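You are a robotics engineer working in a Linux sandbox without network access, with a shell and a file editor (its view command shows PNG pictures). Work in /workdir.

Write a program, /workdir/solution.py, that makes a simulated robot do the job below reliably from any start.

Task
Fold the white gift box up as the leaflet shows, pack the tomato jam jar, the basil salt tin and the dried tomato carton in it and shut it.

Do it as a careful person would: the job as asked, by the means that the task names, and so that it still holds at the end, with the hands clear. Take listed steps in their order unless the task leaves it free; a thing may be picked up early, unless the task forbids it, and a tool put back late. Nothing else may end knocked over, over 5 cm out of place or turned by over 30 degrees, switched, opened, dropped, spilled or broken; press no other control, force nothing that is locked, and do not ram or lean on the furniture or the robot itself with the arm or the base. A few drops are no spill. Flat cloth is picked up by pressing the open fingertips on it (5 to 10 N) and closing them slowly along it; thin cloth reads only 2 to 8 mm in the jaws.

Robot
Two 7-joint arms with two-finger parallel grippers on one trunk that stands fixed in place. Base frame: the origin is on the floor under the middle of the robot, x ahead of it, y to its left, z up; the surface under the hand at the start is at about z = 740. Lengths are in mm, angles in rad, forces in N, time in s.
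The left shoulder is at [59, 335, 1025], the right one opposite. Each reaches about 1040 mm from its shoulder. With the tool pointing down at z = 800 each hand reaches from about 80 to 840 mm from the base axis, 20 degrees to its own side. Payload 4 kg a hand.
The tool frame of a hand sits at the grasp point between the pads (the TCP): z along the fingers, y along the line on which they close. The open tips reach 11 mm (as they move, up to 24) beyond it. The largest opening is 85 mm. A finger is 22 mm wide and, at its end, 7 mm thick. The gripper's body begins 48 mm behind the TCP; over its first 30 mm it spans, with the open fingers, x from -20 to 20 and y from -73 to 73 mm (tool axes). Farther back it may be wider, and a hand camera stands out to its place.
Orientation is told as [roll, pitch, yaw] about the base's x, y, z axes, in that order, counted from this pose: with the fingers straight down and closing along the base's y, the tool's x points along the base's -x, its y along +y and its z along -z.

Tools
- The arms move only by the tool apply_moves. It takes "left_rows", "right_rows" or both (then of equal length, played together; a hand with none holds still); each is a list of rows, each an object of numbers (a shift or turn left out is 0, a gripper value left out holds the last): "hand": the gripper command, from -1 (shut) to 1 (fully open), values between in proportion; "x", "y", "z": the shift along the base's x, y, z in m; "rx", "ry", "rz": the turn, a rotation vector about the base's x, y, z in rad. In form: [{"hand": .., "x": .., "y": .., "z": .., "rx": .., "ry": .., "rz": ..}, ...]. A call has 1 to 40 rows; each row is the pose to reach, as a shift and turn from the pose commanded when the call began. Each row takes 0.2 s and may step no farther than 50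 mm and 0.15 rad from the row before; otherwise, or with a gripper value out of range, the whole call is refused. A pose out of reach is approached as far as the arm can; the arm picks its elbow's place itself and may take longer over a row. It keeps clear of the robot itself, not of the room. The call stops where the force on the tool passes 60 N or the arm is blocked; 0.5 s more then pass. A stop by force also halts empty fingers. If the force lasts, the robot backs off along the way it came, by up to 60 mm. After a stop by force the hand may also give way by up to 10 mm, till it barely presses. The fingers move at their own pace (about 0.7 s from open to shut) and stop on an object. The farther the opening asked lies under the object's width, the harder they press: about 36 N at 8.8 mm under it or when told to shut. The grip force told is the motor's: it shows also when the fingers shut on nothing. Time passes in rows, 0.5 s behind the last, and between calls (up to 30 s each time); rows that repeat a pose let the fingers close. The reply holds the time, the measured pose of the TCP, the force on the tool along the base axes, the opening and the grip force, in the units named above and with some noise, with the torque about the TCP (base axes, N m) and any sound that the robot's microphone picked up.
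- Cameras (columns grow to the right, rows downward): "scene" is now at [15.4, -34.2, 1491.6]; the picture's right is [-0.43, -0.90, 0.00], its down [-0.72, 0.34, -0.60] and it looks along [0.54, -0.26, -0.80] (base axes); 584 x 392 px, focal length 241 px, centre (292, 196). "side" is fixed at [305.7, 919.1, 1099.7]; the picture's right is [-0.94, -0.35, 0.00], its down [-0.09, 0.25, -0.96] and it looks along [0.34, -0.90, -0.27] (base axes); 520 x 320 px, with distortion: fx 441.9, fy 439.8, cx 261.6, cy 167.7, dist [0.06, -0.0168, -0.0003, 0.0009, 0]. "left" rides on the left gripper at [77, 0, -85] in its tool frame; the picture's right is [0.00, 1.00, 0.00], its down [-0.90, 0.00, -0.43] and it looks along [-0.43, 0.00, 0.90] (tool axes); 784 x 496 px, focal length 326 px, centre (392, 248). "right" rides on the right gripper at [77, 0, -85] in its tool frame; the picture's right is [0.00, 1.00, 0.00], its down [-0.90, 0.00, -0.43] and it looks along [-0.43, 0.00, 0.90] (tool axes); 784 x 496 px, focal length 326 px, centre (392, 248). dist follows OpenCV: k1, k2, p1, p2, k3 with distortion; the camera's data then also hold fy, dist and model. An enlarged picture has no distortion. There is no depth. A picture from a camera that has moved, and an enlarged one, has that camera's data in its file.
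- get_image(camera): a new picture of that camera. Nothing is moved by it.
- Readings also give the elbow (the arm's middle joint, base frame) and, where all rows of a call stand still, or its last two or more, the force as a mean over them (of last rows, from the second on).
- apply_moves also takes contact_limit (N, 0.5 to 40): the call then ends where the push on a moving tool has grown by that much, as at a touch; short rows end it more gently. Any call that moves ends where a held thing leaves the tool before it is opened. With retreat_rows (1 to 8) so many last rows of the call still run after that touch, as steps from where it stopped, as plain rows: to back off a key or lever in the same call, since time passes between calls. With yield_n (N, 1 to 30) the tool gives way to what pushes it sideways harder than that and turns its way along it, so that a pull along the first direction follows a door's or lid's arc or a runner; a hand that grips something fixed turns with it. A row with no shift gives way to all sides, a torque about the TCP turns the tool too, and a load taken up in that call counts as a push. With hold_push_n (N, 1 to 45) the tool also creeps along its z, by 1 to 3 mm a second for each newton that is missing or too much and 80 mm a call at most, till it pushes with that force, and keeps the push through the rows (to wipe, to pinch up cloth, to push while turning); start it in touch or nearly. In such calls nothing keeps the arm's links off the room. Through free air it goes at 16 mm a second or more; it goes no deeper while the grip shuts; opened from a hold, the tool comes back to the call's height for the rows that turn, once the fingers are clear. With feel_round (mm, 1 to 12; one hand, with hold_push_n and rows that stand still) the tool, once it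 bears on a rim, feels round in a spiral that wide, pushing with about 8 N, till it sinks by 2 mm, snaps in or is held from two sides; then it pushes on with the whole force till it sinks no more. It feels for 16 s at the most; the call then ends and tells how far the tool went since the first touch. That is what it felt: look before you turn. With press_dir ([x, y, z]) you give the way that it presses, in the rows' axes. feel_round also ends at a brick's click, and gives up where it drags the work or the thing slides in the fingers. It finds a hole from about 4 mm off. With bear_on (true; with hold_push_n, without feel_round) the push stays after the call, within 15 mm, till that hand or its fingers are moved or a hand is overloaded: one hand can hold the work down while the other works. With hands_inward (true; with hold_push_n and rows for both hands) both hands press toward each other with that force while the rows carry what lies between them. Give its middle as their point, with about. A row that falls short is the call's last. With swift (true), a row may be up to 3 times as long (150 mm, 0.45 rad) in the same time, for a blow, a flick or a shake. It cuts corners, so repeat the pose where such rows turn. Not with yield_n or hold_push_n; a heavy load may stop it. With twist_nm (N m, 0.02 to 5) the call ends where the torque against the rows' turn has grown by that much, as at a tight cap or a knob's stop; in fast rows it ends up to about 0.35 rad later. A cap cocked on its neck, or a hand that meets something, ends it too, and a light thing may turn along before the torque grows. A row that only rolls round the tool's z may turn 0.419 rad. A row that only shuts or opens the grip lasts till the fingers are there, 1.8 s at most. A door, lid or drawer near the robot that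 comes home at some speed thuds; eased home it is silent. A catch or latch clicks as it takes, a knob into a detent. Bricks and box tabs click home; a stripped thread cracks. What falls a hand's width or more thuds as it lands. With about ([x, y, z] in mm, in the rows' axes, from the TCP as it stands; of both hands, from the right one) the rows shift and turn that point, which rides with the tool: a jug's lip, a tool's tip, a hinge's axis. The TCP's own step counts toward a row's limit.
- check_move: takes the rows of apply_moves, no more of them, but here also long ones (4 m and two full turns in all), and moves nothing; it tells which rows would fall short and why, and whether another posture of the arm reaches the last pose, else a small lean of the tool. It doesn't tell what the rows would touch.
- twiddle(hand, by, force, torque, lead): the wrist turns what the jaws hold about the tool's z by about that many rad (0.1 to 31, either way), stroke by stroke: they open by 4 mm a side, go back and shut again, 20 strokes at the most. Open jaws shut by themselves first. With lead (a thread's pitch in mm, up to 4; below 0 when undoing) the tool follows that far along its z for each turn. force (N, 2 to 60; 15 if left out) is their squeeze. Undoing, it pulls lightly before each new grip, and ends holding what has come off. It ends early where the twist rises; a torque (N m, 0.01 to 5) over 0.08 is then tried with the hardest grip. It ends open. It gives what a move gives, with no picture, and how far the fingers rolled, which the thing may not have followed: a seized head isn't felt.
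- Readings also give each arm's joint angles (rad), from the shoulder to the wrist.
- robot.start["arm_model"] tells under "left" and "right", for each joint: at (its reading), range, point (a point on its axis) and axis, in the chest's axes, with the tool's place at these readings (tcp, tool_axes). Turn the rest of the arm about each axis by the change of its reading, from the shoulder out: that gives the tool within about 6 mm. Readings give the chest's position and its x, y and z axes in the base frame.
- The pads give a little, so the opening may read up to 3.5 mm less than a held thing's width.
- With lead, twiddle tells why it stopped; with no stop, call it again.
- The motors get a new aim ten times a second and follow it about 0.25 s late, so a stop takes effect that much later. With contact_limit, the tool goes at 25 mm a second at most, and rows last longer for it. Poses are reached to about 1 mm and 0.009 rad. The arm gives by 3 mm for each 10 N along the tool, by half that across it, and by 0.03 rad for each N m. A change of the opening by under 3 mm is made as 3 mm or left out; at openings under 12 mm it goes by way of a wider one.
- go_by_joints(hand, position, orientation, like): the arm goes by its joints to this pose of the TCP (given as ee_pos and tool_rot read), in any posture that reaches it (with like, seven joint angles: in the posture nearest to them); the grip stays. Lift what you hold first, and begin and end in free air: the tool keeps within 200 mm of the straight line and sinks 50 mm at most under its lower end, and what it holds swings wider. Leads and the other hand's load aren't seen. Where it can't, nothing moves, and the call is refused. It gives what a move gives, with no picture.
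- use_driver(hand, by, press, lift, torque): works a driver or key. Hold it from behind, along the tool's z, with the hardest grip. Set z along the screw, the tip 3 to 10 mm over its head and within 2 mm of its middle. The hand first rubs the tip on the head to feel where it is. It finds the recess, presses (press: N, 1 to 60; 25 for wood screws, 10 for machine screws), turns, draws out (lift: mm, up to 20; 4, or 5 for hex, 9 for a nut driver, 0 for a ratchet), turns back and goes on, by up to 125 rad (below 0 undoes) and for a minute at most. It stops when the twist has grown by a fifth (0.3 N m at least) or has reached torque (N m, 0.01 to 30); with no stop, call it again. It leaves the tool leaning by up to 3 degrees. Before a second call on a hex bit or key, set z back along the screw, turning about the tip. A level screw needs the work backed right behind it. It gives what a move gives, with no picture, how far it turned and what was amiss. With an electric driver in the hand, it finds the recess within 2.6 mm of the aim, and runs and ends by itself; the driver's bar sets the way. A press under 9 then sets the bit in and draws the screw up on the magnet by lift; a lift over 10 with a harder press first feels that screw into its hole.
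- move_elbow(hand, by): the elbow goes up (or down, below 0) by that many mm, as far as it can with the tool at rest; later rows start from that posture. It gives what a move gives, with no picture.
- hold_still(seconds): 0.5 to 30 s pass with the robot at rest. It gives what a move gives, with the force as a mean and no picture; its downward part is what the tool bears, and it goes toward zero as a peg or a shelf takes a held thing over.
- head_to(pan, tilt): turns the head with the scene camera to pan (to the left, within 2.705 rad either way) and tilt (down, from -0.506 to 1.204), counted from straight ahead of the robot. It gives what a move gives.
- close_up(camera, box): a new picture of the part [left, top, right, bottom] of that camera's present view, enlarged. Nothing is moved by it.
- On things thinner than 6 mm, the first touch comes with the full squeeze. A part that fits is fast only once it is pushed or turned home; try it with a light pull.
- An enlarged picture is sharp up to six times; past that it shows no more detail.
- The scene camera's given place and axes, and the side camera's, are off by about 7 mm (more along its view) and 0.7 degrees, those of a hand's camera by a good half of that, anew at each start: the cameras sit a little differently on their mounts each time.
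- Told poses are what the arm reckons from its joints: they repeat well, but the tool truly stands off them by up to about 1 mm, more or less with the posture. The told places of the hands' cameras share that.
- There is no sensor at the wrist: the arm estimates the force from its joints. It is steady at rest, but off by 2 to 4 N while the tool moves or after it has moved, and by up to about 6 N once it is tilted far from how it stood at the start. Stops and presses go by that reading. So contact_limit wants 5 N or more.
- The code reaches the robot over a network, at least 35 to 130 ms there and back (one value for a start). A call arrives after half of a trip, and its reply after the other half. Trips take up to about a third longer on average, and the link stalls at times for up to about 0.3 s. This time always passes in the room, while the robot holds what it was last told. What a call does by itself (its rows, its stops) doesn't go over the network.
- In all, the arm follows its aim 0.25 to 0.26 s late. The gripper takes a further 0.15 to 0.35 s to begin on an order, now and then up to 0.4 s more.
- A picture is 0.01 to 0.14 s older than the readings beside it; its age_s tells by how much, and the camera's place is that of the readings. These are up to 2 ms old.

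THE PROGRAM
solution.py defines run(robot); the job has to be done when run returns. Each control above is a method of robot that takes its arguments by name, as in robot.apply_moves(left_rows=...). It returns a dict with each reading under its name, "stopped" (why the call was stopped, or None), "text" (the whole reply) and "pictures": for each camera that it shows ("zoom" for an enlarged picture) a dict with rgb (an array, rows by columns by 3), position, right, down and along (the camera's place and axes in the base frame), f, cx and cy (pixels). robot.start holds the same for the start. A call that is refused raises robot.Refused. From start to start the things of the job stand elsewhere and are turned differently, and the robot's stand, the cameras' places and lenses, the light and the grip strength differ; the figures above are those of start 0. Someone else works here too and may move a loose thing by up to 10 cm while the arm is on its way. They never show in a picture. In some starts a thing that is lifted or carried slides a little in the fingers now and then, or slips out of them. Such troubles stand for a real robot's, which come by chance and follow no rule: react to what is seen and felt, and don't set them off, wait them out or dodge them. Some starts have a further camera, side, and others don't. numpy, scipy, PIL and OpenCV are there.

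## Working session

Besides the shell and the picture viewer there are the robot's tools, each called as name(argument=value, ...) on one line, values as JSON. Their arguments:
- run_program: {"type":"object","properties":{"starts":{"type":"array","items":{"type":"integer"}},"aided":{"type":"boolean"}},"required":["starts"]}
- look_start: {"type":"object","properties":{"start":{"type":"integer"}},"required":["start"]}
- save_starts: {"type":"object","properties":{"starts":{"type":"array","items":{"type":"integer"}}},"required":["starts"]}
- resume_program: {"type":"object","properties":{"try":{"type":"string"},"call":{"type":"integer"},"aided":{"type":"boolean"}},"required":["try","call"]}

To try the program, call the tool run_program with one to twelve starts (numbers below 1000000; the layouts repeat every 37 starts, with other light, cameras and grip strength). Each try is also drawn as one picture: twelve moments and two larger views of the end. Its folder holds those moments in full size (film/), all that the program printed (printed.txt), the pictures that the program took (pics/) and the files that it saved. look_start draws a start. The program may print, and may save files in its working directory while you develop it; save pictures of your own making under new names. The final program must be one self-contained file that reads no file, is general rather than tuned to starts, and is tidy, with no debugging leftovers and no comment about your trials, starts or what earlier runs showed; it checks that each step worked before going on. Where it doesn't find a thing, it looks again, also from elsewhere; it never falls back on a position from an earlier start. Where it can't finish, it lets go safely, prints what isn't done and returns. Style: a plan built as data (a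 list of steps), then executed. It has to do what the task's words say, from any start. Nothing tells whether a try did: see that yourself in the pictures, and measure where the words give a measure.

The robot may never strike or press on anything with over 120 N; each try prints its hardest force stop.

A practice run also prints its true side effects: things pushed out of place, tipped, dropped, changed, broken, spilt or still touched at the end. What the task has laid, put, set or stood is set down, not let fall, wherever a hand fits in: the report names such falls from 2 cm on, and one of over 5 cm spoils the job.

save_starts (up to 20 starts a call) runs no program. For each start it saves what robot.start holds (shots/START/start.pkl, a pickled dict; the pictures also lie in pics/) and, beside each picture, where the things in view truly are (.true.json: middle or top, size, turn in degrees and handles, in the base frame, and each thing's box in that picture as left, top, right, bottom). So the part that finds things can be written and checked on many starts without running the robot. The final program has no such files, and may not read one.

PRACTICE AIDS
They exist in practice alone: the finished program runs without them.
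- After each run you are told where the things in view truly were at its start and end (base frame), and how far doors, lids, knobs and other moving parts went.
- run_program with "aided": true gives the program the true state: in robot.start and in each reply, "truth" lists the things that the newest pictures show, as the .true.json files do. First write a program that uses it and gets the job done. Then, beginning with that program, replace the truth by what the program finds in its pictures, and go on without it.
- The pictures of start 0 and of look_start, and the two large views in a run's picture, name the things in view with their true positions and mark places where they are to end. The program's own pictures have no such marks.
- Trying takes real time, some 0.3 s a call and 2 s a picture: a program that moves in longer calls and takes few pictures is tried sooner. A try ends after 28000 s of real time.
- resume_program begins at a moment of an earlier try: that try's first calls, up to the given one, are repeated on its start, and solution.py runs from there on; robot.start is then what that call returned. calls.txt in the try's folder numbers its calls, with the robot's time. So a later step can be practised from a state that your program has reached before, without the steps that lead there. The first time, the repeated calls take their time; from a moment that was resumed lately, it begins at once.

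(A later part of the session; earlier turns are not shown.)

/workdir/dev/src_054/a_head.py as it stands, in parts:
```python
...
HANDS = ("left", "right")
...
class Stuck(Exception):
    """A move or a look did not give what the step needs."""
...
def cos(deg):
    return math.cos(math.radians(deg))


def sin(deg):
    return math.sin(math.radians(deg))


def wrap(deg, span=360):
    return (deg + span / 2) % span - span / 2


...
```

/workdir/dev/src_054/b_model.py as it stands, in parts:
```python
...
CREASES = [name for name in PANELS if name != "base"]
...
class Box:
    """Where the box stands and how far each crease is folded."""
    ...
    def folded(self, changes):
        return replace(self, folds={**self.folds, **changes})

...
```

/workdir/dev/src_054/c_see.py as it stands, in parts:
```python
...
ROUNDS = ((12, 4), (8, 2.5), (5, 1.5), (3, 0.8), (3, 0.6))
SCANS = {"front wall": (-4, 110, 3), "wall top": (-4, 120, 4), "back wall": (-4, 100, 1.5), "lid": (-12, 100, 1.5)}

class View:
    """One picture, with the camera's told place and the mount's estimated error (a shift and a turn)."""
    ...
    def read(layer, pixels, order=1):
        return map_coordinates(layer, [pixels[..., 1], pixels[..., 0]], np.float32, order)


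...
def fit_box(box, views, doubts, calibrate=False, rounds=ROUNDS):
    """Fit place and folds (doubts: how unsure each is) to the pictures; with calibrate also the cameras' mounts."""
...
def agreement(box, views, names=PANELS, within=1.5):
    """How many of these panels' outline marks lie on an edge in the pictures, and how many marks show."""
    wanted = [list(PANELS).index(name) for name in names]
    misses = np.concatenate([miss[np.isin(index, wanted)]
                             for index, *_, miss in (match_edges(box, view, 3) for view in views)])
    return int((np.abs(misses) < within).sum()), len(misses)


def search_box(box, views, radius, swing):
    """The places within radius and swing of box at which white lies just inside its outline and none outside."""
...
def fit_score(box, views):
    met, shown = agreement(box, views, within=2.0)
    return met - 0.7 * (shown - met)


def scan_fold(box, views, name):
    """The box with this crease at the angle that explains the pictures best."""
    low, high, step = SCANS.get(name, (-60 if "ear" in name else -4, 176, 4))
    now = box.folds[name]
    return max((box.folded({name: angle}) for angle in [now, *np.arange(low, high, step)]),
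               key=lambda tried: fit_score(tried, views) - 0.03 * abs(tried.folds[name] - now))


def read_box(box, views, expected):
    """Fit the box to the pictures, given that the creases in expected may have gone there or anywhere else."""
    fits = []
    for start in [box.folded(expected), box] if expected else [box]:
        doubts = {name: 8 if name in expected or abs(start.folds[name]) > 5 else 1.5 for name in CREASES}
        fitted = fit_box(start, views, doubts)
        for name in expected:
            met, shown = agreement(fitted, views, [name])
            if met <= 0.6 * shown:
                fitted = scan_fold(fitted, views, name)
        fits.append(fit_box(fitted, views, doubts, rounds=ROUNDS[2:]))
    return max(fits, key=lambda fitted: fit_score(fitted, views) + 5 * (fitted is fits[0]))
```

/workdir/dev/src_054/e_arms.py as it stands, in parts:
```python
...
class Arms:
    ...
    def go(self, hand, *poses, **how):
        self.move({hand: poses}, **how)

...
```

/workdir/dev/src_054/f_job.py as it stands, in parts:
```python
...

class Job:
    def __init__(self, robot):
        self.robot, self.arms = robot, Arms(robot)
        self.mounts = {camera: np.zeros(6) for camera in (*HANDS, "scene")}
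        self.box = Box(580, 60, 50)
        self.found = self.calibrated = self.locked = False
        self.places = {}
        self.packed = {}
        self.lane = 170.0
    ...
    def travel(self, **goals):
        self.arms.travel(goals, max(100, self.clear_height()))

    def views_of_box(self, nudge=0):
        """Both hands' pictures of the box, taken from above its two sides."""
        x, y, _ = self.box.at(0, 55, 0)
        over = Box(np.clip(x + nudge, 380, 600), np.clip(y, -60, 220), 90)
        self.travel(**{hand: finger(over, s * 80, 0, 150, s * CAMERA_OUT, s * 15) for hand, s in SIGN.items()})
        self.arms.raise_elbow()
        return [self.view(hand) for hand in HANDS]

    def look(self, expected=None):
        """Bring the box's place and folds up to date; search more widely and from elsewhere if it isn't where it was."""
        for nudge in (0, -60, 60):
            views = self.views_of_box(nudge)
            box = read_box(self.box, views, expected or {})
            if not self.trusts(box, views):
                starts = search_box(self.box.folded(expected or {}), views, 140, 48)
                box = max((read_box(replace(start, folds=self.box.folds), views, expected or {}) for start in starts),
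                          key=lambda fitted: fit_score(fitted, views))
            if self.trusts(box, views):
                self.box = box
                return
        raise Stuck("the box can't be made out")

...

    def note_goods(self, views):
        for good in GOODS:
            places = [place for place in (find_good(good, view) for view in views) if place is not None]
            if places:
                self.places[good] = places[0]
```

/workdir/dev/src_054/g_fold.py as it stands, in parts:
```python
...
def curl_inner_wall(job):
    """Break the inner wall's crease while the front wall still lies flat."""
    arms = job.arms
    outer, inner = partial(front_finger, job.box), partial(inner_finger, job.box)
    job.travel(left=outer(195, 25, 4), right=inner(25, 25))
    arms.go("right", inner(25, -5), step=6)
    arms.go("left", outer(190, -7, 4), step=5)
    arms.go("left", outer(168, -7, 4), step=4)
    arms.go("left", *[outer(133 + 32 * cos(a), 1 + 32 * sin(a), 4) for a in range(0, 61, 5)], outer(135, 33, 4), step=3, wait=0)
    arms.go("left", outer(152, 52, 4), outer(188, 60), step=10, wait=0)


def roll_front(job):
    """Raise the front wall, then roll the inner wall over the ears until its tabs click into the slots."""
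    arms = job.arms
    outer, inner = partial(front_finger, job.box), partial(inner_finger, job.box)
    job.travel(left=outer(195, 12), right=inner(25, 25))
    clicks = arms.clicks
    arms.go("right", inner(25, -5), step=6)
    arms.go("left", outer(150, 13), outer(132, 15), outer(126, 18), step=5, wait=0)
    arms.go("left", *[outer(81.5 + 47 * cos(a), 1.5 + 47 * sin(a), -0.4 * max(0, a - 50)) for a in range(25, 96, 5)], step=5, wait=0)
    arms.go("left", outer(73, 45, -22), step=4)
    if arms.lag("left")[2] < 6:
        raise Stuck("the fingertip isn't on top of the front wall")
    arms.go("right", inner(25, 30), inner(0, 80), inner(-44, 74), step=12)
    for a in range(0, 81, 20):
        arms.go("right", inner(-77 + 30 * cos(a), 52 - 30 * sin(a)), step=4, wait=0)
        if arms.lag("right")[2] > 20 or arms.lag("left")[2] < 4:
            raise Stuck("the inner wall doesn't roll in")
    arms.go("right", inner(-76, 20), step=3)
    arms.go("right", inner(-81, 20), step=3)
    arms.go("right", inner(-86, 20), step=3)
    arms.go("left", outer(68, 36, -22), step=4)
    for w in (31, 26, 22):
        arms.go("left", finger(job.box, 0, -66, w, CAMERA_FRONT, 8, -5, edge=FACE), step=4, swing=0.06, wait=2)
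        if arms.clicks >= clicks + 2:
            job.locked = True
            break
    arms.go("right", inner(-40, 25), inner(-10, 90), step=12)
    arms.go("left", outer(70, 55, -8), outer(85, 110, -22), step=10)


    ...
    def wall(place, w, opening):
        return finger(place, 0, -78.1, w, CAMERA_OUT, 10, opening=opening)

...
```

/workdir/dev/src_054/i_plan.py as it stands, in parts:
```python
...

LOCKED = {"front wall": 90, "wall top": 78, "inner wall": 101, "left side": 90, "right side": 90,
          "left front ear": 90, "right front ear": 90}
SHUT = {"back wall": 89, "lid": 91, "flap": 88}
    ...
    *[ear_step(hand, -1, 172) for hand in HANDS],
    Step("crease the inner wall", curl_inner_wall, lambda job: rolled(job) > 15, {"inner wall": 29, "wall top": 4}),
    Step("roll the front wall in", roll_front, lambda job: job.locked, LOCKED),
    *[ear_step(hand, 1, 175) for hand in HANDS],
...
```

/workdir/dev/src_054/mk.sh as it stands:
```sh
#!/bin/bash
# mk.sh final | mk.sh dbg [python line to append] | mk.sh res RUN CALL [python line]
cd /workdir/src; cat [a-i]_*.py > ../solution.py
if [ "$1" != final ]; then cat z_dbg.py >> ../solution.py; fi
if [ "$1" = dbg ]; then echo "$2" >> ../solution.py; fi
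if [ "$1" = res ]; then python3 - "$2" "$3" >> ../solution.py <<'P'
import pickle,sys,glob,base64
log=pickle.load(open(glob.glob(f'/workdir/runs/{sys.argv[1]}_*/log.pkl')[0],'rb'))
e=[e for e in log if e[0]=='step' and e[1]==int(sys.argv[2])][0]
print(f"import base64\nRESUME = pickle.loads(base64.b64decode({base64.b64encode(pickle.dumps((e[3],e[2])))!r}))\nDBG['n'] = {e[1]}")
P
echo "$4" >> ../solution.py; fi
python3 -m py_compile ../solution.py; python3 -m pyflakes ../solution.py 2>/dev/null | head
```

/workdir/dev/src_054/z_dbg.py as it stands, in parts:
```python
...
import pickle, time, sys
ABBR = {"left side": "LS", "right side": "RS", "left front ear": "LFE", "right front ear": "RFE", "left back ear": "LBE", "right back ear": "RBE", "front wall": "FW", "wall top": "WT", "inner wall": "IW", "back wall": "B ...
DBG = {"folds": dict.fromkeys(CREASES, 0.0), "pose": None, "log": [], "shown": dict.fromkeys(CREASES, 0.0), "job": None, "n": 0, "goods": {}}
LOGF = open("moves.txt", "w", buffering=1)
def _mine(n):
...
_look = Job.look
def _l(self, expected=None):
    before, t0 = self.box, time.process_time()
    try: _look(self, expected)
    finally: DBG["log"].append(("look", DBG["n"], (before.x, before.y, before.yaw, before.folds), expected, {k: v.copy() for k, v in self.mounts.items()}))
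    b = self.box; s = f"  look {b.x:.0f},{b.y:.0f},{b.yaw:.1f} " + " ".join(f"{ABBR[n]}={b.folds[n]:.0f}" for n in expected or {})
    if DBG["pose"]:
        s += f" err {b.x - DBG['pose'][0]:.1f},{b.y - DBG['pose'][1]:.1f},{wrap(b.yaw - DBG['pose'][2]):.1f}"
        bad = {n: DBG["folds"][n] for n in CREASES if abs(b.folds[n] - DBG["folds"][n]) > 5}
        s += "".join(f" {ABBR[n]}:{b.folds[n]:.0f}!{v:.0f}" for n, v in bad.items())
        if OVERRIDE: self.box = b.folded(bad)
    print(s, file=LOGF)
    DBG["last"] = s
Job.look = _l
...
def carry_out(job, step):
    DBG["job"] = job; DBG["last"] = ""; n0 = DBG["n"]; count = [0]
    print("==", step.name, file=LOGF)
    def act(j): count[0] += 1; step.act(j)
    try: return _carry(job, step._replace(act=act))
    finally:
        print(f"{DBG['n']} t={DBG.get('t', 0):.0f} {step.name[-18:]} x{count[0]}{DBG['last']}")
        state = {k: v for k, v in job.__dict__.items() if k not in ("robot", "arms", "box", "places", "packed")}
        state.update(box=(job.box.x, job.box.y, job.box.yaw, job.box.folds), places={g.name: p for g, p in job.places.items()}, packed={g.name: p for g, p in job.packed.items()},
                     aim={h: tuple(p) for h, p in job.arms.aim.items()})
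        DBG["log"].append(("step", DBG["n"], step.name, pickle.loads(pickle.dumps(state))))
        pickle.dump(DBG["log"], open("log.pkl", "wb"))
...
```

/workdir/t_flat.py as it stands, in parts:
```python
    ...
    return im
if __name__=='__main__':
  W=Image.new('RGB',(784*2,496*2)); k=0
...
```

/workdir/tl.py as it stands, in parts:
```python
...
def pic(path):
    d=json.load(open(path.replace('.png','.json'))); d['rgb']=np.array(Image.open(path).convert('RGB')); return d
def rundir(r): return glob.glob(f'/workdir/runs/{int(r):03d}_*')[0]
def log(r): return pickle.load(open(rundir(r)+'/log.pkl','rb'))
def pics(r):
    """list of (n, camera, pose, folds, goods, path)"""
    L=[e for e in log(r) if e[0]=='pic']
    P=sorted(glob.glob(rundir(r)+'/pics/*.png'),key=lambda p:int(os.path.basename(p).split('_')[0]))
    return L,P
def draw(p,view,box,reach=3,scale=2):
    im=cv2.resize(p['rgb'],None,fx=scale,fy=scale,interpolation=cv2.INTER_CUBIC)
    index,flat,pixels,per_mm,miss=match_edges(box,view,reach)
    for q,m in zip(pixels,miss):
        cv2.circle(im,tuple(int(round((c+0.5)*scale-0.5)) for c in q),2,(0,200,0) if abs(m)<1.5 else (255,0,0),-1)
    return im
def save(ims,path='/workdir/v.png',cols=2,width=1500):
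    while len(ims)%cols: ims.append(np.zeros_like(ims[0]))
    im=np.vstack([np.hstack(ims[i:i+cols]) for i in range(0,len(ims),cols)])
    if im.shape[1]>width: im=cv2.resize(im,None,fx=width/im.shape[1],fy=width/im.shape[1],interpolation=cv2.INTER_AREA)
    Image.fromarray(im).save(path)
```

```bash
cd /workdir/src; python3 - <<'E'
s=open('c_see.py').read()
a=s.index('def scan_fold'); 
s=s[:a]+'''def scan_fold(box, views, name):
    """The box with this crease at the angle that explains the pictures best; the front wall goes with its inner wall."""
    low, high, step = SCANS.get(name, (-60 if "ear" in name else -4, 176, 4))
    tries = [{name: angle} for angle in np.arange(low, high, step)]
    if name == "front wall":
        tries = [{**front, "wall top": max(0.1 * roll, roll - 90), "inner wall": min(0.9 * roll, 90)}
                 for front in tries for roll in range(20, 181, 16)]
    return max((box.folded(changes) for changes in [{}, *tries]),
               key=lambda tried: fit_score(tried, views) - 0.03 * abs(tried.folds[name] - box.folds[name]))


def read_box(box, views, expected, fixed):
    """Fit the box to the pictures, given that the creases in expected may have gone there or anywhere else."""
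    fits = []
    for start in [box.folded(expected), box] if expected else [box]:
        doubts = {name: 8 for name in CREASES if name not in fixed and (name in expected or abs(start.folds[name]) > 5)}
        fitted = fit_box(start, views, doubts)
        doubtful = [name for name in expected if name in doubts and not seen_well(fitted, views, name)]
        for name in doubtful:
            fitted = scan_fold(fitted, views, name)
        fits.append(fit_box(fitted, views, doubts, rounds=ROUNDS[2:]))
        if not doubtful:
            break
    return max(fits, key=lambda fitted: fit_score(fitted, views) + 5 * (fitted is fits[0]))


def seen_well(box, views, name):
    met, shown = agreement(box, views, [name])
    return met > 0.6 * shown
'''
s=s.replace('"front wall": (-4, 110, 3), "wall top": (-4, 120, 4), ','"front wall": (0, 100, 5), ')
open('c_see.py','w').write(s)
s=open('f_job.py').read()
s=s.replace("read_box(self.box, views, expected or {})","read_box(self.box, views, expected, fixed)").replace("self.box.folded(expected or {})","self.box.folded(expected)").replace("views, expected or {}) for start","views, expected, fixed) for start")
s=s.replace('''        for nudge in (0, -60, 60):
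''','''        expected, fixed = expected or {}, LOCKED if self.locked else ()
        for nudge in (0, -60, 60):
''').replace('''class Job:''','''LOCKED = {"front wall": 90, "wall top": 84, "inner wall": 95, "left side": 89, "right side": 89,
          "left front ear": 90, "right front ear": 90}


class Job:''')
open('f_job.py','w').write(s)
s=open('i_plan.py').read()
a=s.index('LOCKED = '); b=s.index('SHUT = ')
s=s[:a]+s[b:]
s=s.replace('''lambda job: job.locked, LOCKED)''','''lambda job: job.locked, {"front wall": 45})''').replace('''{"inner wall": 29, "wall top": 4})''','''{"inner wall": 32})''')
open('i_plan.py','w').write(s)
s=open('g_fold.py').read()
s=s.replace('''            job.locked = True
''','''            job.locked, job.box = True, job.box.folded(LOCKED)
''')
s=s.replace('''    arms.go("left", outer(150, 13), outer(132, 15), outer(126, 18), step=5, wait=0)
    arms.go("left", *[outer(81.5 + 47 * cos(a), 1.5 + 47 * sin(a), -0.4 * max(0, a - 50)) for a in range(25, 96, 5)], step=5, wait=0)
''','''    if risen < 12:
        arms.go("left", outer(150, 13), outer(132, 15), outer(126, 18), step=5, wait=0)
    else:
        arms.go("left", arc(risen + 2, 95), arc(risen + 8, 68), arc(risen + 12, 47), step=5, wait=0)
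    arms.go("left", *[arc(a, 47) for a in np.linspace(max(25, risen + 15), 95, 15)], step=5, wait=0)
''').replace('''    job.travel(left=outer(195, 12), right=inner(25, 25))
    clicks = arms.clicks
''','''    risen, clicks = min(job.box.folds["front wall"], 78), arms.clicks

    def arc(angle, radius):
        return outer(81.5 + radius * cos(angle), 1.5 + radius * sin(angle), -0.4 * max(0, angle - 50))

    job.travel(left=outer(195, 12) if risen < 12 else arc(risen - 5, 120), right=inner(25, 25))
''').replace('''inner(25, 30), inner(0, 80), inner(-44, 74), step=12)''','''inner(25, 30), inner(0, 100), inner(-52, 98), inner(-50, 72), step=12)''')
open('g_fold.py','w').write(s)
s=open('c_see.py').read()
s=s.replace('''    fits = []
    for start in''','''    fits, expected = [], {name: angle for name, angle in expected.items() if name not in fixed}
    for start in''').replace('if name in doubts and not seen_well','if not seen_well')
open('c_see.py','w').write(s)
E
cd /workdir; cat > t2.py <<'E'
from tl import *
AB={"left side":"LS","right side":"RS","left front ear":"LFE","right front ear":"RFE","left back ear":"LBE","right back ear":"RBE","front wall":"FW","wall top":"WT","inner wall":"IW","back wall":"BW","lid":"LID","flap":"FL","left wing":"LW","right wing":"RW"}
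def looks(r):
    L,P=pics(r); P=P[-len(L):]; by={e[1]:(e,p) for e,p in zip(L,P)}
    for e in log(r):
        if e[0]=='look' and e[1] in by and e[1]-1 in by:
            yield e,[View(by[n][0][2],pic(by[n][1]),e[4][by[n][0][2]].copy()) for n in (e[1]-1,e[1])],by[e[1]][0]
def report(r,e,views,t,expected=None,fixed=()):
    t0=time.time(); b=read_box(Box(*e[2]),views,(e[3] or {}) if expected is None else expected,fixed)
    print(r,e[1],'err %.1f %.1f %.1f'%(b.x-t[3][0],b.y-t[3][1],wrap(b.yaw-t[3][2])),agreement(b,views),' '.join(f"{AB[n]}:{b.folds[n]:.0f}!{t[4][n]:.0f}" for n in CREASES if abs(b.folds[n]-t[4][n])>5),f'{time.time()-t0:.1f}s')
    return b
if __name__=='__main__':
  for r in (50,51,52):
    for e,views,t in looks(r):
        if e[3] and 'front wall' in e[3]: report(r,e,views,t,{'front wall':45})
        elif e[3] and 'inner wall' in e[3]: report(r,e,views,t,{'inner wall':32})
        elif r==50: report(r,e,views,t)
E
python3 t2.py
```

```text
50 10 err 1.8 0.5 0.3 (318, 493)  0.2s
50 17 err 2.1 0.2 -0.0 (354, 530)  0.2s
50 24 err 2.0 0.7 0.3 (333, 500)  0.2s
50 43 err -0.1 0.6 0.1 (493, 564)  0.3s
50 53 err -0.4 0.7 0.3 (545, 607)  0.3s
50 60 err 0.4 1.2 0.3 (531, 591)  0.2s
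50 67 err 0.3 0.8 0.3 (513, 573)  0.2s
50 95 err 45.7 -3.3 0.0 (154, 508) FW:68!29 WT:58!18 IW:90!41 LFE:65!84 RFE:68!76 8.5s
50 119 err 26.4 -1.9 -0.3 (230, 543) FW:65!53 WT:6!13 IW:48!32 LFE:48!85 RFE:56!84 RBE:-12!-28 8.5s
50 143 err 14.7 0.0 0.3 (260, 517) FW:73!54 WT:7!14 IW:25!33 LFE:59!85 LBE:-21!-29 RBE:-14!-25 9.5s
51 108 err 59.7 -12.6 -0.3 (126, 546) FW:84!28 IW:33!45 LS:71!80 LFE:74!84 RS:90!80 9.1s
52 78 err 0.0 1.1 -0.0 (466, 574)  2.2s
52 100 err 0.2 1.1 -0.1 (455, 495) WT:42!72 IW:90!106 LFE:78!90 RFE:78!90 9.1s
```

```bash
cd /workdir/src; python3 - <<'E'
s=open('f_job.py').read()
a=s.index('    def look(self'); b=s.index('    def note_goods')
s=s[:a]+'''    def look(self, expected=None):
        """Bring the box's place and folds up to date; look from elsewhere if the pictures don't bear it out."""
        for nudge in (0, -60, 60):
            views = self.views_of_box(nudge)
            box = find_box(self.box, views, expected or {}, LOCKED if self.locked else (), 1.5 if self.calibrated else 3)
            if box:
                self.box = box
                return views
        raise Stuck("the box can't be made out")

'''+s[b:]
open('f_job.py','w').write(s)
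s=open('c_see.py').read()
s+='''

def find_box(box, views, expected, fixed, within):
    """Read the box where it was, else wherever it has gone nearby; None if no reading matches the pictures."""
    def share(fitted):
        met, shown = agreement(fitted, views, within=within)
        return met / max(shown, 100)

    best = read_box(box, views, expected, fixed)
    if share(best) < 0.8:
        places = [fit_box(place, views, {}) for place in search_box(box.folded(expected), views, 140, 48)]
        place = max(places, key=lambda fitted: fit_score(fitted, views))
        best = max(best, read_box(replace(place, folds=box.folds), views, expected, fixed), key=share)
    return best if share(best) > 0.58 else None
'''
open('c_see.py','w').write(s)
s=open('z_dbg.py').read()
s=s.replace("try: _look(self, expected)","try: views = _look(self, expected)").replace('''    print(s, file=LOGF)
    DBG["last"] = s''','''    s += " ag%d/%d" % agreement(b, views)
    print(s, file=LOGF)
    DBG["last"] = s
    return views''').replace('''        print(f"{DBG['n']} t={DBG.get('t', 0):.0f} {step.name[-18:]} x{count[0]}{DBG['last']}")
''','''        print(f"{DBG['n']} t={DBG.get('t', 0):.0f} {step.name[-18:]} x{count[0]}{DBG['last']}", file=STEPF)
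''').replace('''LOGF = open("moves.txt", "w", buffering=1)''','''LOGF = open("moves.txt", "w", buffering=1); STEPF = open("steps.txt", "w", buffering=1)''')
open('z_dbg.py','w').write(s)
E
cd /workdir; sed -i 's/b=read_box(Box(\*e\[2\]),views,(e\[3\] or {}) if expected is None else expected,fixed)/b=find_box(Box(*e[2]),views,(e[3] or {}) if expected is None else expected,fixed,1.5 if e[1]>33 else 3)/' t2.py; python3 t2.py; cd src; ./mk.sh dbg 'OVERRIDE=False'
```

```text
50 10 err 1.8 0.5 0.3 (318, 493)  0.3s
50 17 err 2.1 0.2 -0.0 (354, 530)  0.3s
50 24 err 2.0 0.7 0.3 (333, 500)  0.3s
50 43 err -0.1 0.6 0.1 (493, 564)  0.3s
50 53 err -0.4 0.7 0.3 (545, 607)  0.3s
50 60 err 0.4 1.2 0.3 (531, 591)  0.3s
50 67 err 0.3 0.8 0.3 (513, 573)  0.3s
50 95 err 0.1 0.6 0.0 (410, 564) WT:3!18 IW:4!41 10.4s
50 119 err 0.2 0.6 -0.2 (491, 546)  10.8s
50 143 err 0.0 1.0 0.3 (440, 514) WT:19!14 IW:28!33 10.4s
51 108 err 0.2 0.9 -0.4 (460, 535)  10.3s
52 78 err 0.0 1.1 -0.0 (466, 574)  2.2s
52 100 err 0.2 1.1 -0.1 (455, 495) WT:42!72 IW:90!106 LFE:78!90 RFE:78!90 8.5s
```

run_program(starts=[0,7,16,25], aided=true)

```text
start 0: the program ran to its end; ended at 126 s after 67 calls; force stops 0; side effects: none; picture: runs/055_start0/film.png
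truly, at the start (base frame, mm): white gift box middle [616.0, 43.0, 741.0], turned -6.0 degrees; tomato jam jar middle [821.0, -77.0, 759.0], turned -108.0 degrees; white gift box inside top [616.0, 45.0, 743.0], turned -6.0 degrees; basil salt tin middle [482.0, -131.0, 753.0], turned 73.0 degrees; dried tomato carton middle [725.0, -250.0, 753.0], turned -149.0 degrees; white gift box left back ear middle [517.0, 159.0, 741.0], turned to 0.0 degrees (shut 90.0, open 0.0); white gift box left lid wing middle [537.0, 261.0, 741.0], turned to 0.0 degrees (shut 90.0, open 0.0); white gift box back wall middle [627.0, 148.0, 741.0], turned to -0.0 degrees (shut 90.0, open 0.0); white gift box left side middle [506.0, 54.0, 741.0], turned to 0.0 degrees (shut 90.0, open 0.0); white gift box lid middle [637.0, 248.0, 741.0], turned to 0.0 degrees (shut 90.0, open 0.0); white gift box inner wall middle [600.0, -116.0, 741.0], turned to 0.0 degrees (shut 90.0, open 0.0); white gift box lid flap middle [646.0, 344.0, 741.0], turned to 0.0 degrees (shut 90.0, open 0.0); white gift box wall top middle [603.0, -89.0, 741.0], turned to -0.0 degrees (shut 90.0, open 0.0); white gift box right back ear middle [736.0, 137.0, 741.0], turned to 0.0 degrees (shut 90.0, open 0.0); white gift box right lid wing middle [737.0, 241.0, 741.0], turned to 0.0 degrees (shut 90.0, open 0.0); white gift box left front ear middle [495.0, -53.0, 741.0], turned to -0.0 degrees (shut 90.0, open 0.0)
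truly, at the end (base frame, mm): white gift box middle [490.0, 173.0, 742.0], turned 87.0 degrees; tomato jam jar middle [821.0, -77.0, 759.0], turned -108.0 degrees; white gift box inside top [489.0, 173.0, 743.0], turned 87.0 degrees; basil salt tin middle [482.0, -131.0, 753.0], turned 73.0 degrees; dried tomato carton middle [725.0, -250.0, 753.0], turned -149.0 degrees; white gift box right back ear middle [391.0, 289.0, 742.0], turned to 0.1 degrees (shut 90.0, open 0.0); white gift box left side middle [485.0, 62.0, 742.0], turned to -0.0 degrees (shut 90.0, open 0.0); white gift box left back ear middle [380.0, 68.0, 742.0], turned to 0.1 degrees (shut 90.0, open 0.0); white gift box right side middle [496.0, 284.0, 742.0], turned to 0.0 degrees (shut 90.0, open 0.0); white gift box back wall middle [385.0, 178.0, 742.0], turned to 0.0 degrees (shut 90.0, open 0.0); white gift box right lid wing middle [286.0, 284.0, 742.0], turned to 0.0 degrees (shut 90.0, open 0.0); white gift box left lid wing middle [276.0, 83.0, 742.0], turned to 0.1 degrees (shut 90.0, open 0.0); white gift box left front ear middle [592.0, 57.0, 742.0], turned to 0.1 degrees (shut 90.0, open 0.0); white gift box right front ear middle [603.0, 278.0, 742.0], turned to 0.1 degrees (shut 90.0, open 0.0); white gift box lid middle [284.0, 183.0, 742.0], turned to -0.0 degrees (shut 90.0, open 0.0); white gift box front wall middle [596.0, 168.0, 742.0], turned to 0.0 degrees (shut 90.0, open 0.0)
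truly, parts that move: white gift box left back ear turns from 90 (shut) to 0 (open) degrees: 0 at the start, 0 to 0.1 on the way, 0.1 at the end; white gift box left lid wing turns from 90 (shut) to 0 (open) degrees: 0 at the start, 0 to 0.1 on the way, 0.1 at the end; white gift box back wall turns from 90 (shut) to 0 (open) degrees: -0 at the start, -0 to -0 on the way, 0 at the end; white gift box left side turns from 90 (shut) to 0 (open) degrees: 0 at the start, 0 to 0 on the way, -0 at the end; white gift box lid turns from 90 (shut) to 0 (open) degrees: 0 at the start, 0 to 0 on the way, -0 at the end; white gift box inner wall turns from 90 (shut) to 0 (open) degrees: 0 at the start, 0 to 0 on the way, -0 at the end; white gift box lid flap turns from 90 (shut) to 0 (open) degrees: 0 at the start, 0 to 0 on the way, -0 at the end; white gift box wall top turns from 90 (shut) to 0 (open) degrees: -0 at the start, -0 to 0.1 on the way, 0.1 at the end
Not done: check the hand cameras; fold up the left side; fold up the right side; fold in the left front ear; fold in the right front ear; crease the inner wall; roll the front wall in; fold in the left back ear; fold in the right back ear; find the table's edge; bring the lid onto the table; crease the left wing; crease the right wing; crease the flap; fold up the back wall; bring the tray near; pack the basil salt tin; pack the tomato jam jar; pack the dried tomato carton; shut the lid

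start 7: the program ran to its end; ended at 384 s after 167 calls; force stops 3, the hardest at 62 N; side effects: none; picture: runs/055_start7/film.png
truly, at the start (base frame, mm): white gift box middle [620.0, 88.0, 741.0], turned -2.0 degrees; tomato jam jar middle [600.0, -136.0, 759.0], turned -37.0 degrees; white gift box inside top [620.0, 90.0, 743.0], turned -2.0 degrees; basil salt tin middle [678.0, -221.0, 753.0], turned 57.0 degrees; dried tomato carton middle [577.0, -222.0, 753.0], turned -161.0 degrees; white gift box left back ear middle [514.0, 198.0, 741.0], turned to 0.0 degrees (shut 90.0, open 0.0); white gift box left lid wing middle [528.0, 302.0, 741.0], turned to 0.0 degrees (shut 90.0, open 0.0); white gift box left side middle [509.0, 93.0, 741.0], turned to 0.0 degrees (shut 90.0, open 0.0); white gift box back wall middle [624.0, 194.0, 741.0], turned to -0.0 degrees (shut 90.0, open 0.0); white gift box lid middle [628.0, 295.0, 741.0], turned to 0.0 degrees (shut 90.0, open 0.0); white gift box left front ear middle [504.0, -14.0, 741.0], turned to -0.0 degrees (shut 90.0, open 0.0); white gift box lid flap middle [633.0, 390.0, 741.0], turned to 0.0 degrees (shut 90.0, open 0.0); white gift box right back ear middle [734.0, 189.0, 741.0], turned to 0.0 degrees (shut 90.0, open 0.0); white gift box right lid wing middle [729.0, 293.0, 741.0], turned to 0.0 degrees (shut 90.0, open 0.0); white gift box front wall middle [615.0, -17.0, 741.0], turned to -0.0 degrees (shut 90.0, open 0.0); white gift box right side middle [730.0, 84.0, 741.0], turned to 0.0 degrees (shut 90.0, open 0.0)
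truly, at the end (base frame, mm): white gift box middle [563.0, 171.0, 742.0], turned 90.0 degrees; tomato jam jar middle [600.0, -136.0, 759.0], turned -37.0 degrees; white gift box inside top [561.0, 171.0, 743.0], turned 90.0 degrees; basil salt tin middle [678.0, -221.0, 753.0], turned 57.0 degrees; dried tomato carton middle [577.0, -222.0, 753.0], turned -161.0 degrees; white gift box right back ear middle [485.0, 230.0, 766.0], turned to 90.2 degrees (shut 90.0, open 0.0); white gift box left back ear middle [485.0, 110.0, 766.0], turned to 90.3 degrees (shut 90.0, open 0.0); white gift box right side middle [563.0, 258.0, 766.0], turned to 89.0 degrees (shut 90.0, open 0.0); white gift box left side middle [564.0, 84.0, 766.0], turned to 89.0 degrees (shut 90.0, open 0.0); white gift box back wall middle [457.0, 170.0, 741.0], turned to -0.0 degrees (shut 90.0, open 0.0); white gift box right front ear middle [641.0, 229.0, 766.0], turned to 89.6 degrees (shut 90.0, open 0.0); white gift box left front ear middle [642.0, 114.0, 766.0], turned to 89.6 degrees (shut 90.0, open 0.0); white gift box wall top middle [642.0, 171.0, 790.0], turned to 82.4 degrees (shut 90.0, open 0.0); white gift box inner wall middle [638.0, 171.0, 767.0], turned to 96.6 degrees (shut 90.0, open 0.0); white gift box front wall middle [645.0, 171.0, 766.0], turned to 89.4 degrees (shut 90.0, open 0.0); white gift box right lid wing middle [353.0, 251.0, 760.0], turned to 92.7 degrees (shut 90.0, open 0.0)
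truly, parts that move: white gift box left back ear turns from 90 (shut) to 0 (open) degrees: 0 at the start, -47.5 to 172 on the way, 90.3 at the end; white gift box left lid wing turns from 90 (shut) to 0 (open) degrees: 0 at the start, 0 to 0.1 on the way, 0.1 at the end; white gift box left side turns from 90 (shut) to 0 (open) degrees: 0 at the start, 0 to 152.9 on the way, 89 at the end; white gift box back wall turns from 90 (shut) to 0 (open) degrees: -0 at the start, -1.2 to 0.1 on the way, -0 at the end; white gift box lid turns from 90 (shut) to 0 (open) degrees: 0 at the start, -0.3 to 0.1 on the way, -0 at the end; white gift box left front ear turns from 90 (shut) to 0 (open) degrees: -0 at the start, -47.5 to 168.3 on the way, 89.6 at the end; white gift box lid flap turns from 90 (shut) to 0 (open) degrees: 0 at the start, 0 to 0.2 on the way, 0.2 at the end; white gift box right back ear turns from 90 (shut) to 0 (open) degrees: 0 at the start, -55 to 172 on the way, 90.2 at the end
  ! 148 fold_up:753 stopped in row 6 (left hand): the force on the tool passed its limit at 62 N (the readings are from after the stop); the commanded pose is now the measured one
crease the right wing: stopped in row 6 (left hand): the force on the tool passed its limit at 62 N (the readings are from after the stop); the commanded pose is now the measured one
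  ! 155 fold_up:753 stopped in row 6 (left hand): the force on the tool passed its limit at 61 N (the readings are from after the stop); the commanded pose is now the measured one
crease the right wing: stopped in row 6 (left hand): the force on the tool passed its limit at 61 N (the readings are from after the stop); the commanded pose is now the measured one
  ! 162 fold_up:753 stopped in row 6 (left hand): the force on the tool passed its limit at 61 N (the readings are from after the stop); the commanded pose is now the measured one
crease the right wing: stopped in row 6 (left hand): the force on the tool passed its limit at 61 N (the readings are from after the stop); the commanded pose is now the measured one
Not done: crease the right wing; crease the flap; fold up the back wall; bring the tray near; pack the basil salt tin; pack the tomato jam jar; pack the dried tomato carton; shut the lid

start 16: the program ran to its end; ended at 108 s after 53 calls; force stops 0; side effects: none; picture: runs/055_start16/film.png
truly, at the start (base frame, mm): white gift box middle [619.0, -59.0, 741.0], turned 104.0 degrees; tomato jam jar middle [895.0, -179.0, 759.0], turned 169.0 degrees; white gift box inside top [617.0, -59.0, 743.0], turned 104.0 degrees; basil salt tin middle [723.0, -240.0, 753.0], turned -15.0 degrees; dried tomato carton middle [617.0, -298.0, 753.0], turned -11.0 degrees; white gift box right lid wing middle [391.0, -13.0, 741.0], turned to 0.0 degrees (shut 90.0, open 0.0); white gift box right back ear middle [490.0, 22.0, 741.0], turned to 0.0 degrees (shut 90.0, open 0.0); white gift box left lid wing middle [441.0, -208.0, 741.0], turned to 0.0 degrees (shut 90.0, open 0.0); white gift box left back ear middle [545.0, -192.0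, 741.0], turned to 0.0 degrees (shut 90.0, open 0.0); white gift box lid middle [419.0, -110.0, 741.0], turned to -0.0 degrees (shut 90.0, open 0.0); white gift box lid flap middle [326.0, -134.0, 741.0], turned to -0.0 degrees (shut 90.0, open 0.0); white gift box back wall middle [517.0, -85.0, 741.0], turned to -0.0 degrees (shut 90.0, open 0.0); white gift box left side middle [647.0, -166.0, 741.0], turned to 0.0 degrees (shut 90.0, open 0.0); white gift box right side middle [592.0, 49.0, 741.0], turned to 0.0 degrees (shut 90.0, open 0.0); white gift box left front ear middle [751.0, -139.0, 741.0], turned to -0.0 degrees (shut 90.0, open 0.0)
truly, at the end (base frame, mm): white gift box middle [487.0, 163.0, 742.0], turned 90.0 degrees; tomato jam jar middle [895.0, -179.0, 759.0], turned 169.0 degrees; white gift box inside top [485.0, 163.0, 743.0], turned 90.0 degrees; basil salt tin middle [723.0, -240.0, 753.0], turned -15.0 degrees; dried tomato carton middle [617.0, -298.0, 753.0], turned -11.0 degrees; white gift box right back ear middle [382.0, 273.0, 742.0], turned to 0.1 degrees (shut 90.0, open 0.0); white gift box left back ear middle [382.0, 52.0, 742.0], turned to 0.1 degrees (shut 90.0, open 0.0); white gift box right side middle [487.0, 274.0, 742.0], turned to 0.0 degrees (shut 90.0, open 0.0); white gift box left side middle [487.0, 53.0, 742.0], turned to 0.0 degrees (shut 90.0, open 0.0); white gift box back wall middle [381.0, 163.0, 742.0], turned to 0.2 degrees (shut 90.0, open 0.0); white gift box right lid wing middle [278.0, 263.0, 741.0], turned to 0.0 degrees (shut 90.0, open 0.0); white gift box left lid wing middle [278.0, 62.0, 741.0], turned to 0.0 degrees (shut 90.0, open 0.0); white gift box left front ear middle [595.0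, 53.0, 742.0], turned to 0.1 degrees (shut 90.0, open 0.0); white gift box right front ear middle [594.0, 274.0, 742.0], turned to 0.1 degrees (shut 90.0, open 0.0); white gift box lid middle [281.0, 163.0, 741.0], turned to -0.5 degrees (shut 90.0, open 0.0); white gift box front wall middle [593.0, 163.0, 742.0], turned to 0.0 degrees (shut 90.0, open 0.0)
truly, parts that move: white gift box right lid wing turns from 90 (shut) to 0 (open) degrees: 0 at the start, 0 to 0 on the way, 0 at the end; white gift box right back ear turns from 90 (shut) to 0 (open) degrees: 0 at the start, 0 to 0.1 on the way, 0.1 at the end; white gift box left lid wing turns from 90 (shut) to 0 (open) degrees: 0 at the start, 0 to 0 on the way, 0 at the end; white gift box left back ear turns from 90 (shut) to 0 (open) degrees: 0 at the start, 0 to 0.1 on the way, 0.1 at the end; white gift box lid turns from 90 (shut) to 0 (open) degrees: -0 at the start, -0.5 to -0 on the way, -0.5 at the end; white gift box lid flap turns from 90 (shut) to 0 (open) degrees: -0 at the start, -0 to -0 on the way, -0 at the end; white gift box back wall turns from 90 (shut) to 0 (open) degrees: -0 at the start, -0 to 0.2 on the way, 0.2 at the end; white gift box left side turns from 90 (shut) to 0 (open) degrees: 0 at the start, 0 to 0 on the way, 0 at the end
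Not done: check the hand cameras; fold up the left side; fold up the right side; fold in the left front ear; fold in the right front ear; crease the inner wall; roll the front wall in; fold in the left back ear; fold in the right back ear; find the table's edge; bring the lid onto the table; crease the left wing; crease the right wing; crease the flap; fold up the back wall; bring the tray near; pack the basil salt tin; pack the tomato jam jar; pack the dried tomato carton; shut the lid

start 25: the program ran to its end; ended at 139 s after 71 calls; force stops 0; side effects: none; picture: runs/055_start25/film.png
truly, at the start (base frame, mm): white gift box middle [531.0, -4.0, 741.0], turned 126.0 degrees; tomato jam jar middle [759.0, -112.0, 759.0], turned 126.0 degrees; white gift box inside top [530.0, -5.0, 743.0], turned 126.0 degrees; basil salt tin middle [942.0, -69.0, 753.0], turned -76.0 degrees; dried tomato carton middle [847.0, -115.0, 753.0], turned 128.0 degrees; white gift box right front ear middle [554.0, 149.0, 741.0], turned to -0.0 degrees (shut 90.0, open 0.0); white gift box right side middle [467.0, 86.0, 741.0], turned to 0.0 degrees (shut 90.0, open 0.0); white gift box front wall middle [617.0, 58.0, 741.0], turned to -0.0 degrees (shut 90.0, open 0.0); white gift box wall top middle [639.0, 74.0, 741.0], turned to -0.0 degrees (shut 90.0, open 0.0); white gift box inner wall middle [661.0, 90.0, 741.0], turned to 0.0 degrees (shut 90.0, open 0.0); white gift box right back ear middle [381.0, 25.0, 741.0], turned to 0.0 degrees (shut 90.0, open 0.0); white gift box left lid wing middle [419.0, -207.0, 741.0], turned to 0.0 degrees (shut 90.0, open 0.0); white gift box left back ear middle [510.0, -155.0, 741.0], turned to 0.0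 degrees (shut 90.0, open 0.0); white gift box lid middle [363.0, -124.0, 741.0], turned to 0.0 degrees (shut 90.0, open 0.0); white gift box back wall middle [445.0, -65.0, 741.0], turned to -0.0 degrees (shut 90.0, open 0.0); white gift box lid flap middle [285.0, -180.0, 741.0], turned to 0.0 degrees (shut 90.0, open 0.0)
truly, at the end (base frame, mm): white gift box middle [483.0, 172.0, 742.0], turned 92.0 degrees; tomato jam jar middle [759.0, -112.0, 759.0], turned 126.0 degrees; white gift box inside top [482.0, 171.0, 743.0], turned 92.0 degrees; basil salt tin middle [942.0, -69.0, 753.0], turned -76.0 degrees; dried tomato carton middle [847.0, -115.0, 753.0], turned 128.0 degrees; white gift box left back ear middle [382.0, 57.0, 742.0], turned to 0.1 degrees (shut 90.0, open 0.0); white gift box right back ear middle [374.0, 278.0, 742.0], turned to 0.0 degrees (shut 90.0, open 0.0); white gift box right side middle [479.0, 282.0, 742.0], turned to -0.0 degrees (shut 90.0, open 0.0); white gift box left side middle [488.0, 61.0, 742.0], turned to 0.0 degrees (shut 90.0, open 0.0); white gift box back wall middle [378.0, 167.0, 742.0], turned to -0.0 degrees (shut 90.0, open 0.0); white gift box left lid wing middle [278.0, 63.0, 742.0], turned to 0.0 degrees (shut 90.0, open 0.0); white gift box right lid wing middle [270.0, 264.0, 742.0], turned to 0.0 degrees (shut 90.0, open 0.0); white gift box right front ear middle [586.0, 286.0, 742.0], turned to 0.0 degrees (shut 90.0, open 0.0); white gift box left front ear middle [595.0, 65.0, 742.0], turned to 0.1 degrees (shut 90.0, open 0.0); white gift box lid middle [277.0, 163.0, 742.0], turned to 0.0 degrees (shut 90.0, open 0.0); white gift box front wall middle [589.0, 176.0, 742.0], turned to 0.0 degrees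 (shut 90.0, open 0.0)
truly, parts that move: white gift box right front ear turns from 90 (shut) to 0 (open) degrees: -0 at the start, -0 to -0 on the way, 0 at the end; white gift box right side turns from 90 (shut) to 0 (open) degrees: 0 at the start, 0 to 0 on the way, -0 at the end; white gift box front wall turns from 90 (shut) to 0 (open) degrees: -0 at the start, -0 to -0 on the way, 0 at the end; white gift box wall top turns from 90 (shut) to 0 (open) degrees: -0 at the start, -0 to -0 on the way, -0 at the end; white gift box inner wall turns from 90 (shut) to 0 (open) degrees: 0 at the start, 0 to 0 on the way, -0 at the end; white gift box right back ear turns from 90 (shut) to 0 (open) degrees: 0 at the start, 0 to 0 on the way, 0 at the end; white gift box left lid wing turns from 90 (shut) to 0 (open) degrees: 0 at the start, 0 to 0 on the way, 0 at the end; white gift box left back ear turns from 90 (shut) to 0 (open) degrees: 0 at the start, 0 to 0.1 on the way, 0.1 at the end
find the blank: the box can't be made out
Not done: check the hand cameras; fold up the left side; fold up the right side; fold in the left front ear; fold in the right front ear; crease the inner wall; roll the front wall in; fold in the left back ear; fold in the right back ear; find the table's edge; bring the lid onto the table; crease the left wing; crease the right wing; crease the flap; fold up the back wall; bring the tray near; pack the basil salt tin; pack the tomato jam jar; pack the dried tomato carton; shut the lid
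```

```bash
cd /workdir; for s in 0 7 16 25; do cat runs/055_start$s/steps.txt; done; cut -c1-200 runs/055_start7/moves.txt | sed -n '/crease the right wing/,+4p'; cat > tl_add.py <<'E'
E
python3 - <<'E'
s=open('/workdir/tl.py').read()
s=s.replace("def rundir(r): return glob.glob(f'/workdir/runs/{int(r):03d}_*')[0]","def rundir(r): return glob.glob(f'/workdir/runs/{r[0]:03d}_start{r[1]}' if isinstance(r,tuple) else f'/workdir/runs/{int(r):03d}_*')[0]")
s=s.replace("    return L,P","    return L,P[-len(L):]")
open('/workdir/tl.py','w').write(s)
E
cat > t1.py <<'E'
from tl import *
ims=[]
for s in (0,16,25):
    L,P=pics((55,s)); L,P=L[-24:-18] if 0 else L, P
    n0=[e for e in log((55,s)) if e[0]=='step' and e[2].startswith('slide')][0][1]
    sel=[(e,p) for e,p in zip(L,P) if e[1]>n0][:6]
    mounts={c:np.zeros(6) for c in HANDS}
    views=[View(e[2],pic(p),mounts[e[2]]) for e,p in sel]
    b=fit_box(Box(*sel[0][0][3][:3]),views,{},True,ROUNDS[:1]+ROUNDS)
    print(s,b.x,b.y,b.yaw,sel[0][0][3],[agreement(b,[v]) for v in views],{c:m.round(3).tolist() for c,m in mounts.items()})
    k=np.argsort([m/t for m,t in (agreement(b,[v]) for v in views)])[:2]
    ims+=[draw(pic(sel[i][1]),views[i],b) for i in k]
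save(ims)
E
python3 t1.py
```

```text
10 t=27 find the blank x1  look 613,43,-5.7  err -2.5,0.3,0.3 ag263/327
31 t=67  to the work place x3  look 488,171,87.3  err -2.2,-1.6,0.3 ag259/500
67 t=126 k the hand cameras x3  look 490,174,87.5  err 0.4,0.5,0.5 ag422/500
10 t=28 find the blank x1  look 616,93,-3.3  err -3.8,5.1,-1.3 ag158/339
34 t=73  to the work place x3  look 488,172,88.6  err -0.2,3.5,-0.4 ag200/499
43 t=93 k the hand cameras x1
53 t=115 d up the left side x1  look 490,163,88.9 LS=82 LFE=-34 LBE=-35 err -0.4,-0.5,-0.1 ag489/566
63 t=138  up the right side x1  look 491,165,88.9 RS=82 RFE=-32 RBE=-33 err -0.2,-1.0,-0.1 ag523/604
70 t=157 the left front ear x1  look 491,166,89.0 LFE=85 err -0.6,-0.3,-0.0 ag524/589
77 t=174 he right front ear x1  look 492,166,89.0 RFE=87 err -0.3,-0.3,0.0 ag503/574
88 t=210 ase the inner wall x1  look 488,168,88.6 IW=36 err -0.6,-0.4,-0.4 ag494/574
111 t=265  the front wall in x1  look 492,174,85.2 FW=90 err -0.8,-0.9,-0.8 ag436/469
118 t=282  the left back ear x1  look 492,175,85.1 LBE=91 err -1.6,-0.3,-0.9 ag431/465
125 t=298 the right back ear x1  look 493,175,85.2 RBE=92 err -1.2,-0.5,-0.8 ag433/451
128 t=304 d the table's edge x1
136 t=319 lid onto the table x1  look 568,171,89.3  err -1.7,-0.3,-0.7 ag408/448
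146 t=342 ease the left wing x1  look 569,169,90.0 LW=93 err -0.7,-0.9,-0.0 ag423/471
167 t=384 ase the right wing x3  look 562,170,90.0 RW=-1 err -0.7,-0.8,-0.0 ag431/472
10 t=28 find the blank x1  look 620,-58,104.2  err 0.7,0.8,0.2 ag280/523
17 t=45  to the work place x1  look 492,164,90.0  err 5.3,0.9,-0.0 ag213/497
53 t=108 k the hand cameras x3  look 487,163,89.6  err 0.3,0.1,-0.4 ag395/502
28 t=60 find the blank x2  look 527,-5,125.6  err -4.5,-1.3,-0.4 ag336/440
35 t=77  to the work place x1  look 480,170,91.5  err -4.1,-1.6,-0.5 ag406/502
71 t=139 k the hand cameras x3  look 482,171,92.6  err -1.0,-0.8,0.6 ag390/500
== crease the right wing
147 t=345.7 fold_up:752 L[-7.3,215.1,11.7] e0.8 f[-1,-1,2] R[-141.6,215.3,12.8] e0.3 f[0,-1,0] elb-50 box570,170,90,0
148 t=347.5 fold_up:753 L[-6.8,214.4,6.6] e0.0 f[2,-2,4] R[-141.6,215.3,12.9] e0.0 f[1,-2,0] elb-50 box570,170,90,0 stopped in row 6 (left hand): the force on the tool passed its limit at 62 N (the re
149 t=350.1 back_off:564 L[-7.0,213.6,7.0] e0.8 f[1,-4,4] o12.1 R[-141.5,215.5,12.9] e0.2 f[1,-1,-1] o12.1 elb-50 box568,170,90,0
150 t=352.4 back_off:565 L[10.2,215.5,53.0] e1.2 f[2,-1,0] o12.1 R[-137.2,215.7,62.8] e0.3 f[1,-1,-1] o12.1 elb-70 box568,170,90,0
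0 490.5209161233501 173.11511198152837 87.32523980864237 (490.0, 173.0, 87.0, 0) [(170, 182), (104, 181), (131, 144), (44, 143), (238, 253), (186, 248)] {'left': [2.14, 1.048, -0.291, -0.003, 0.004, 0.01], 'right': [-4.058, 5.506, 4.354, -0.018, -0.002, -0.005]}
16 487.1955407366029 162.90051837776832 89.58774844079133 (487.0, 163.0, 90.0, 0) [(138, 175), (101, 178), (126, 142), (102, 140), (204, 247), (193, 255)] {'left': [3.003, -5.01, 2.367, 0.001, 0.001, 0.002], 'right': [-1.799, -0.677, -0.929, 0.005, 0.011, -0.014]}
25 482.43018245770065 172.59370932570886 92.1737955095862 (484.0, 172.0, 92.0, 0) [(133, 180), (115, 181), (125, 142), (54, 145), (210, 251), (183, 249)] {'left': [1.786, 0.67, 6.848, -0.007, 0.006, 0.007], 'right': [-5.203, 3.474, 0.882, -0.012, -0.01, 0.012]}
```

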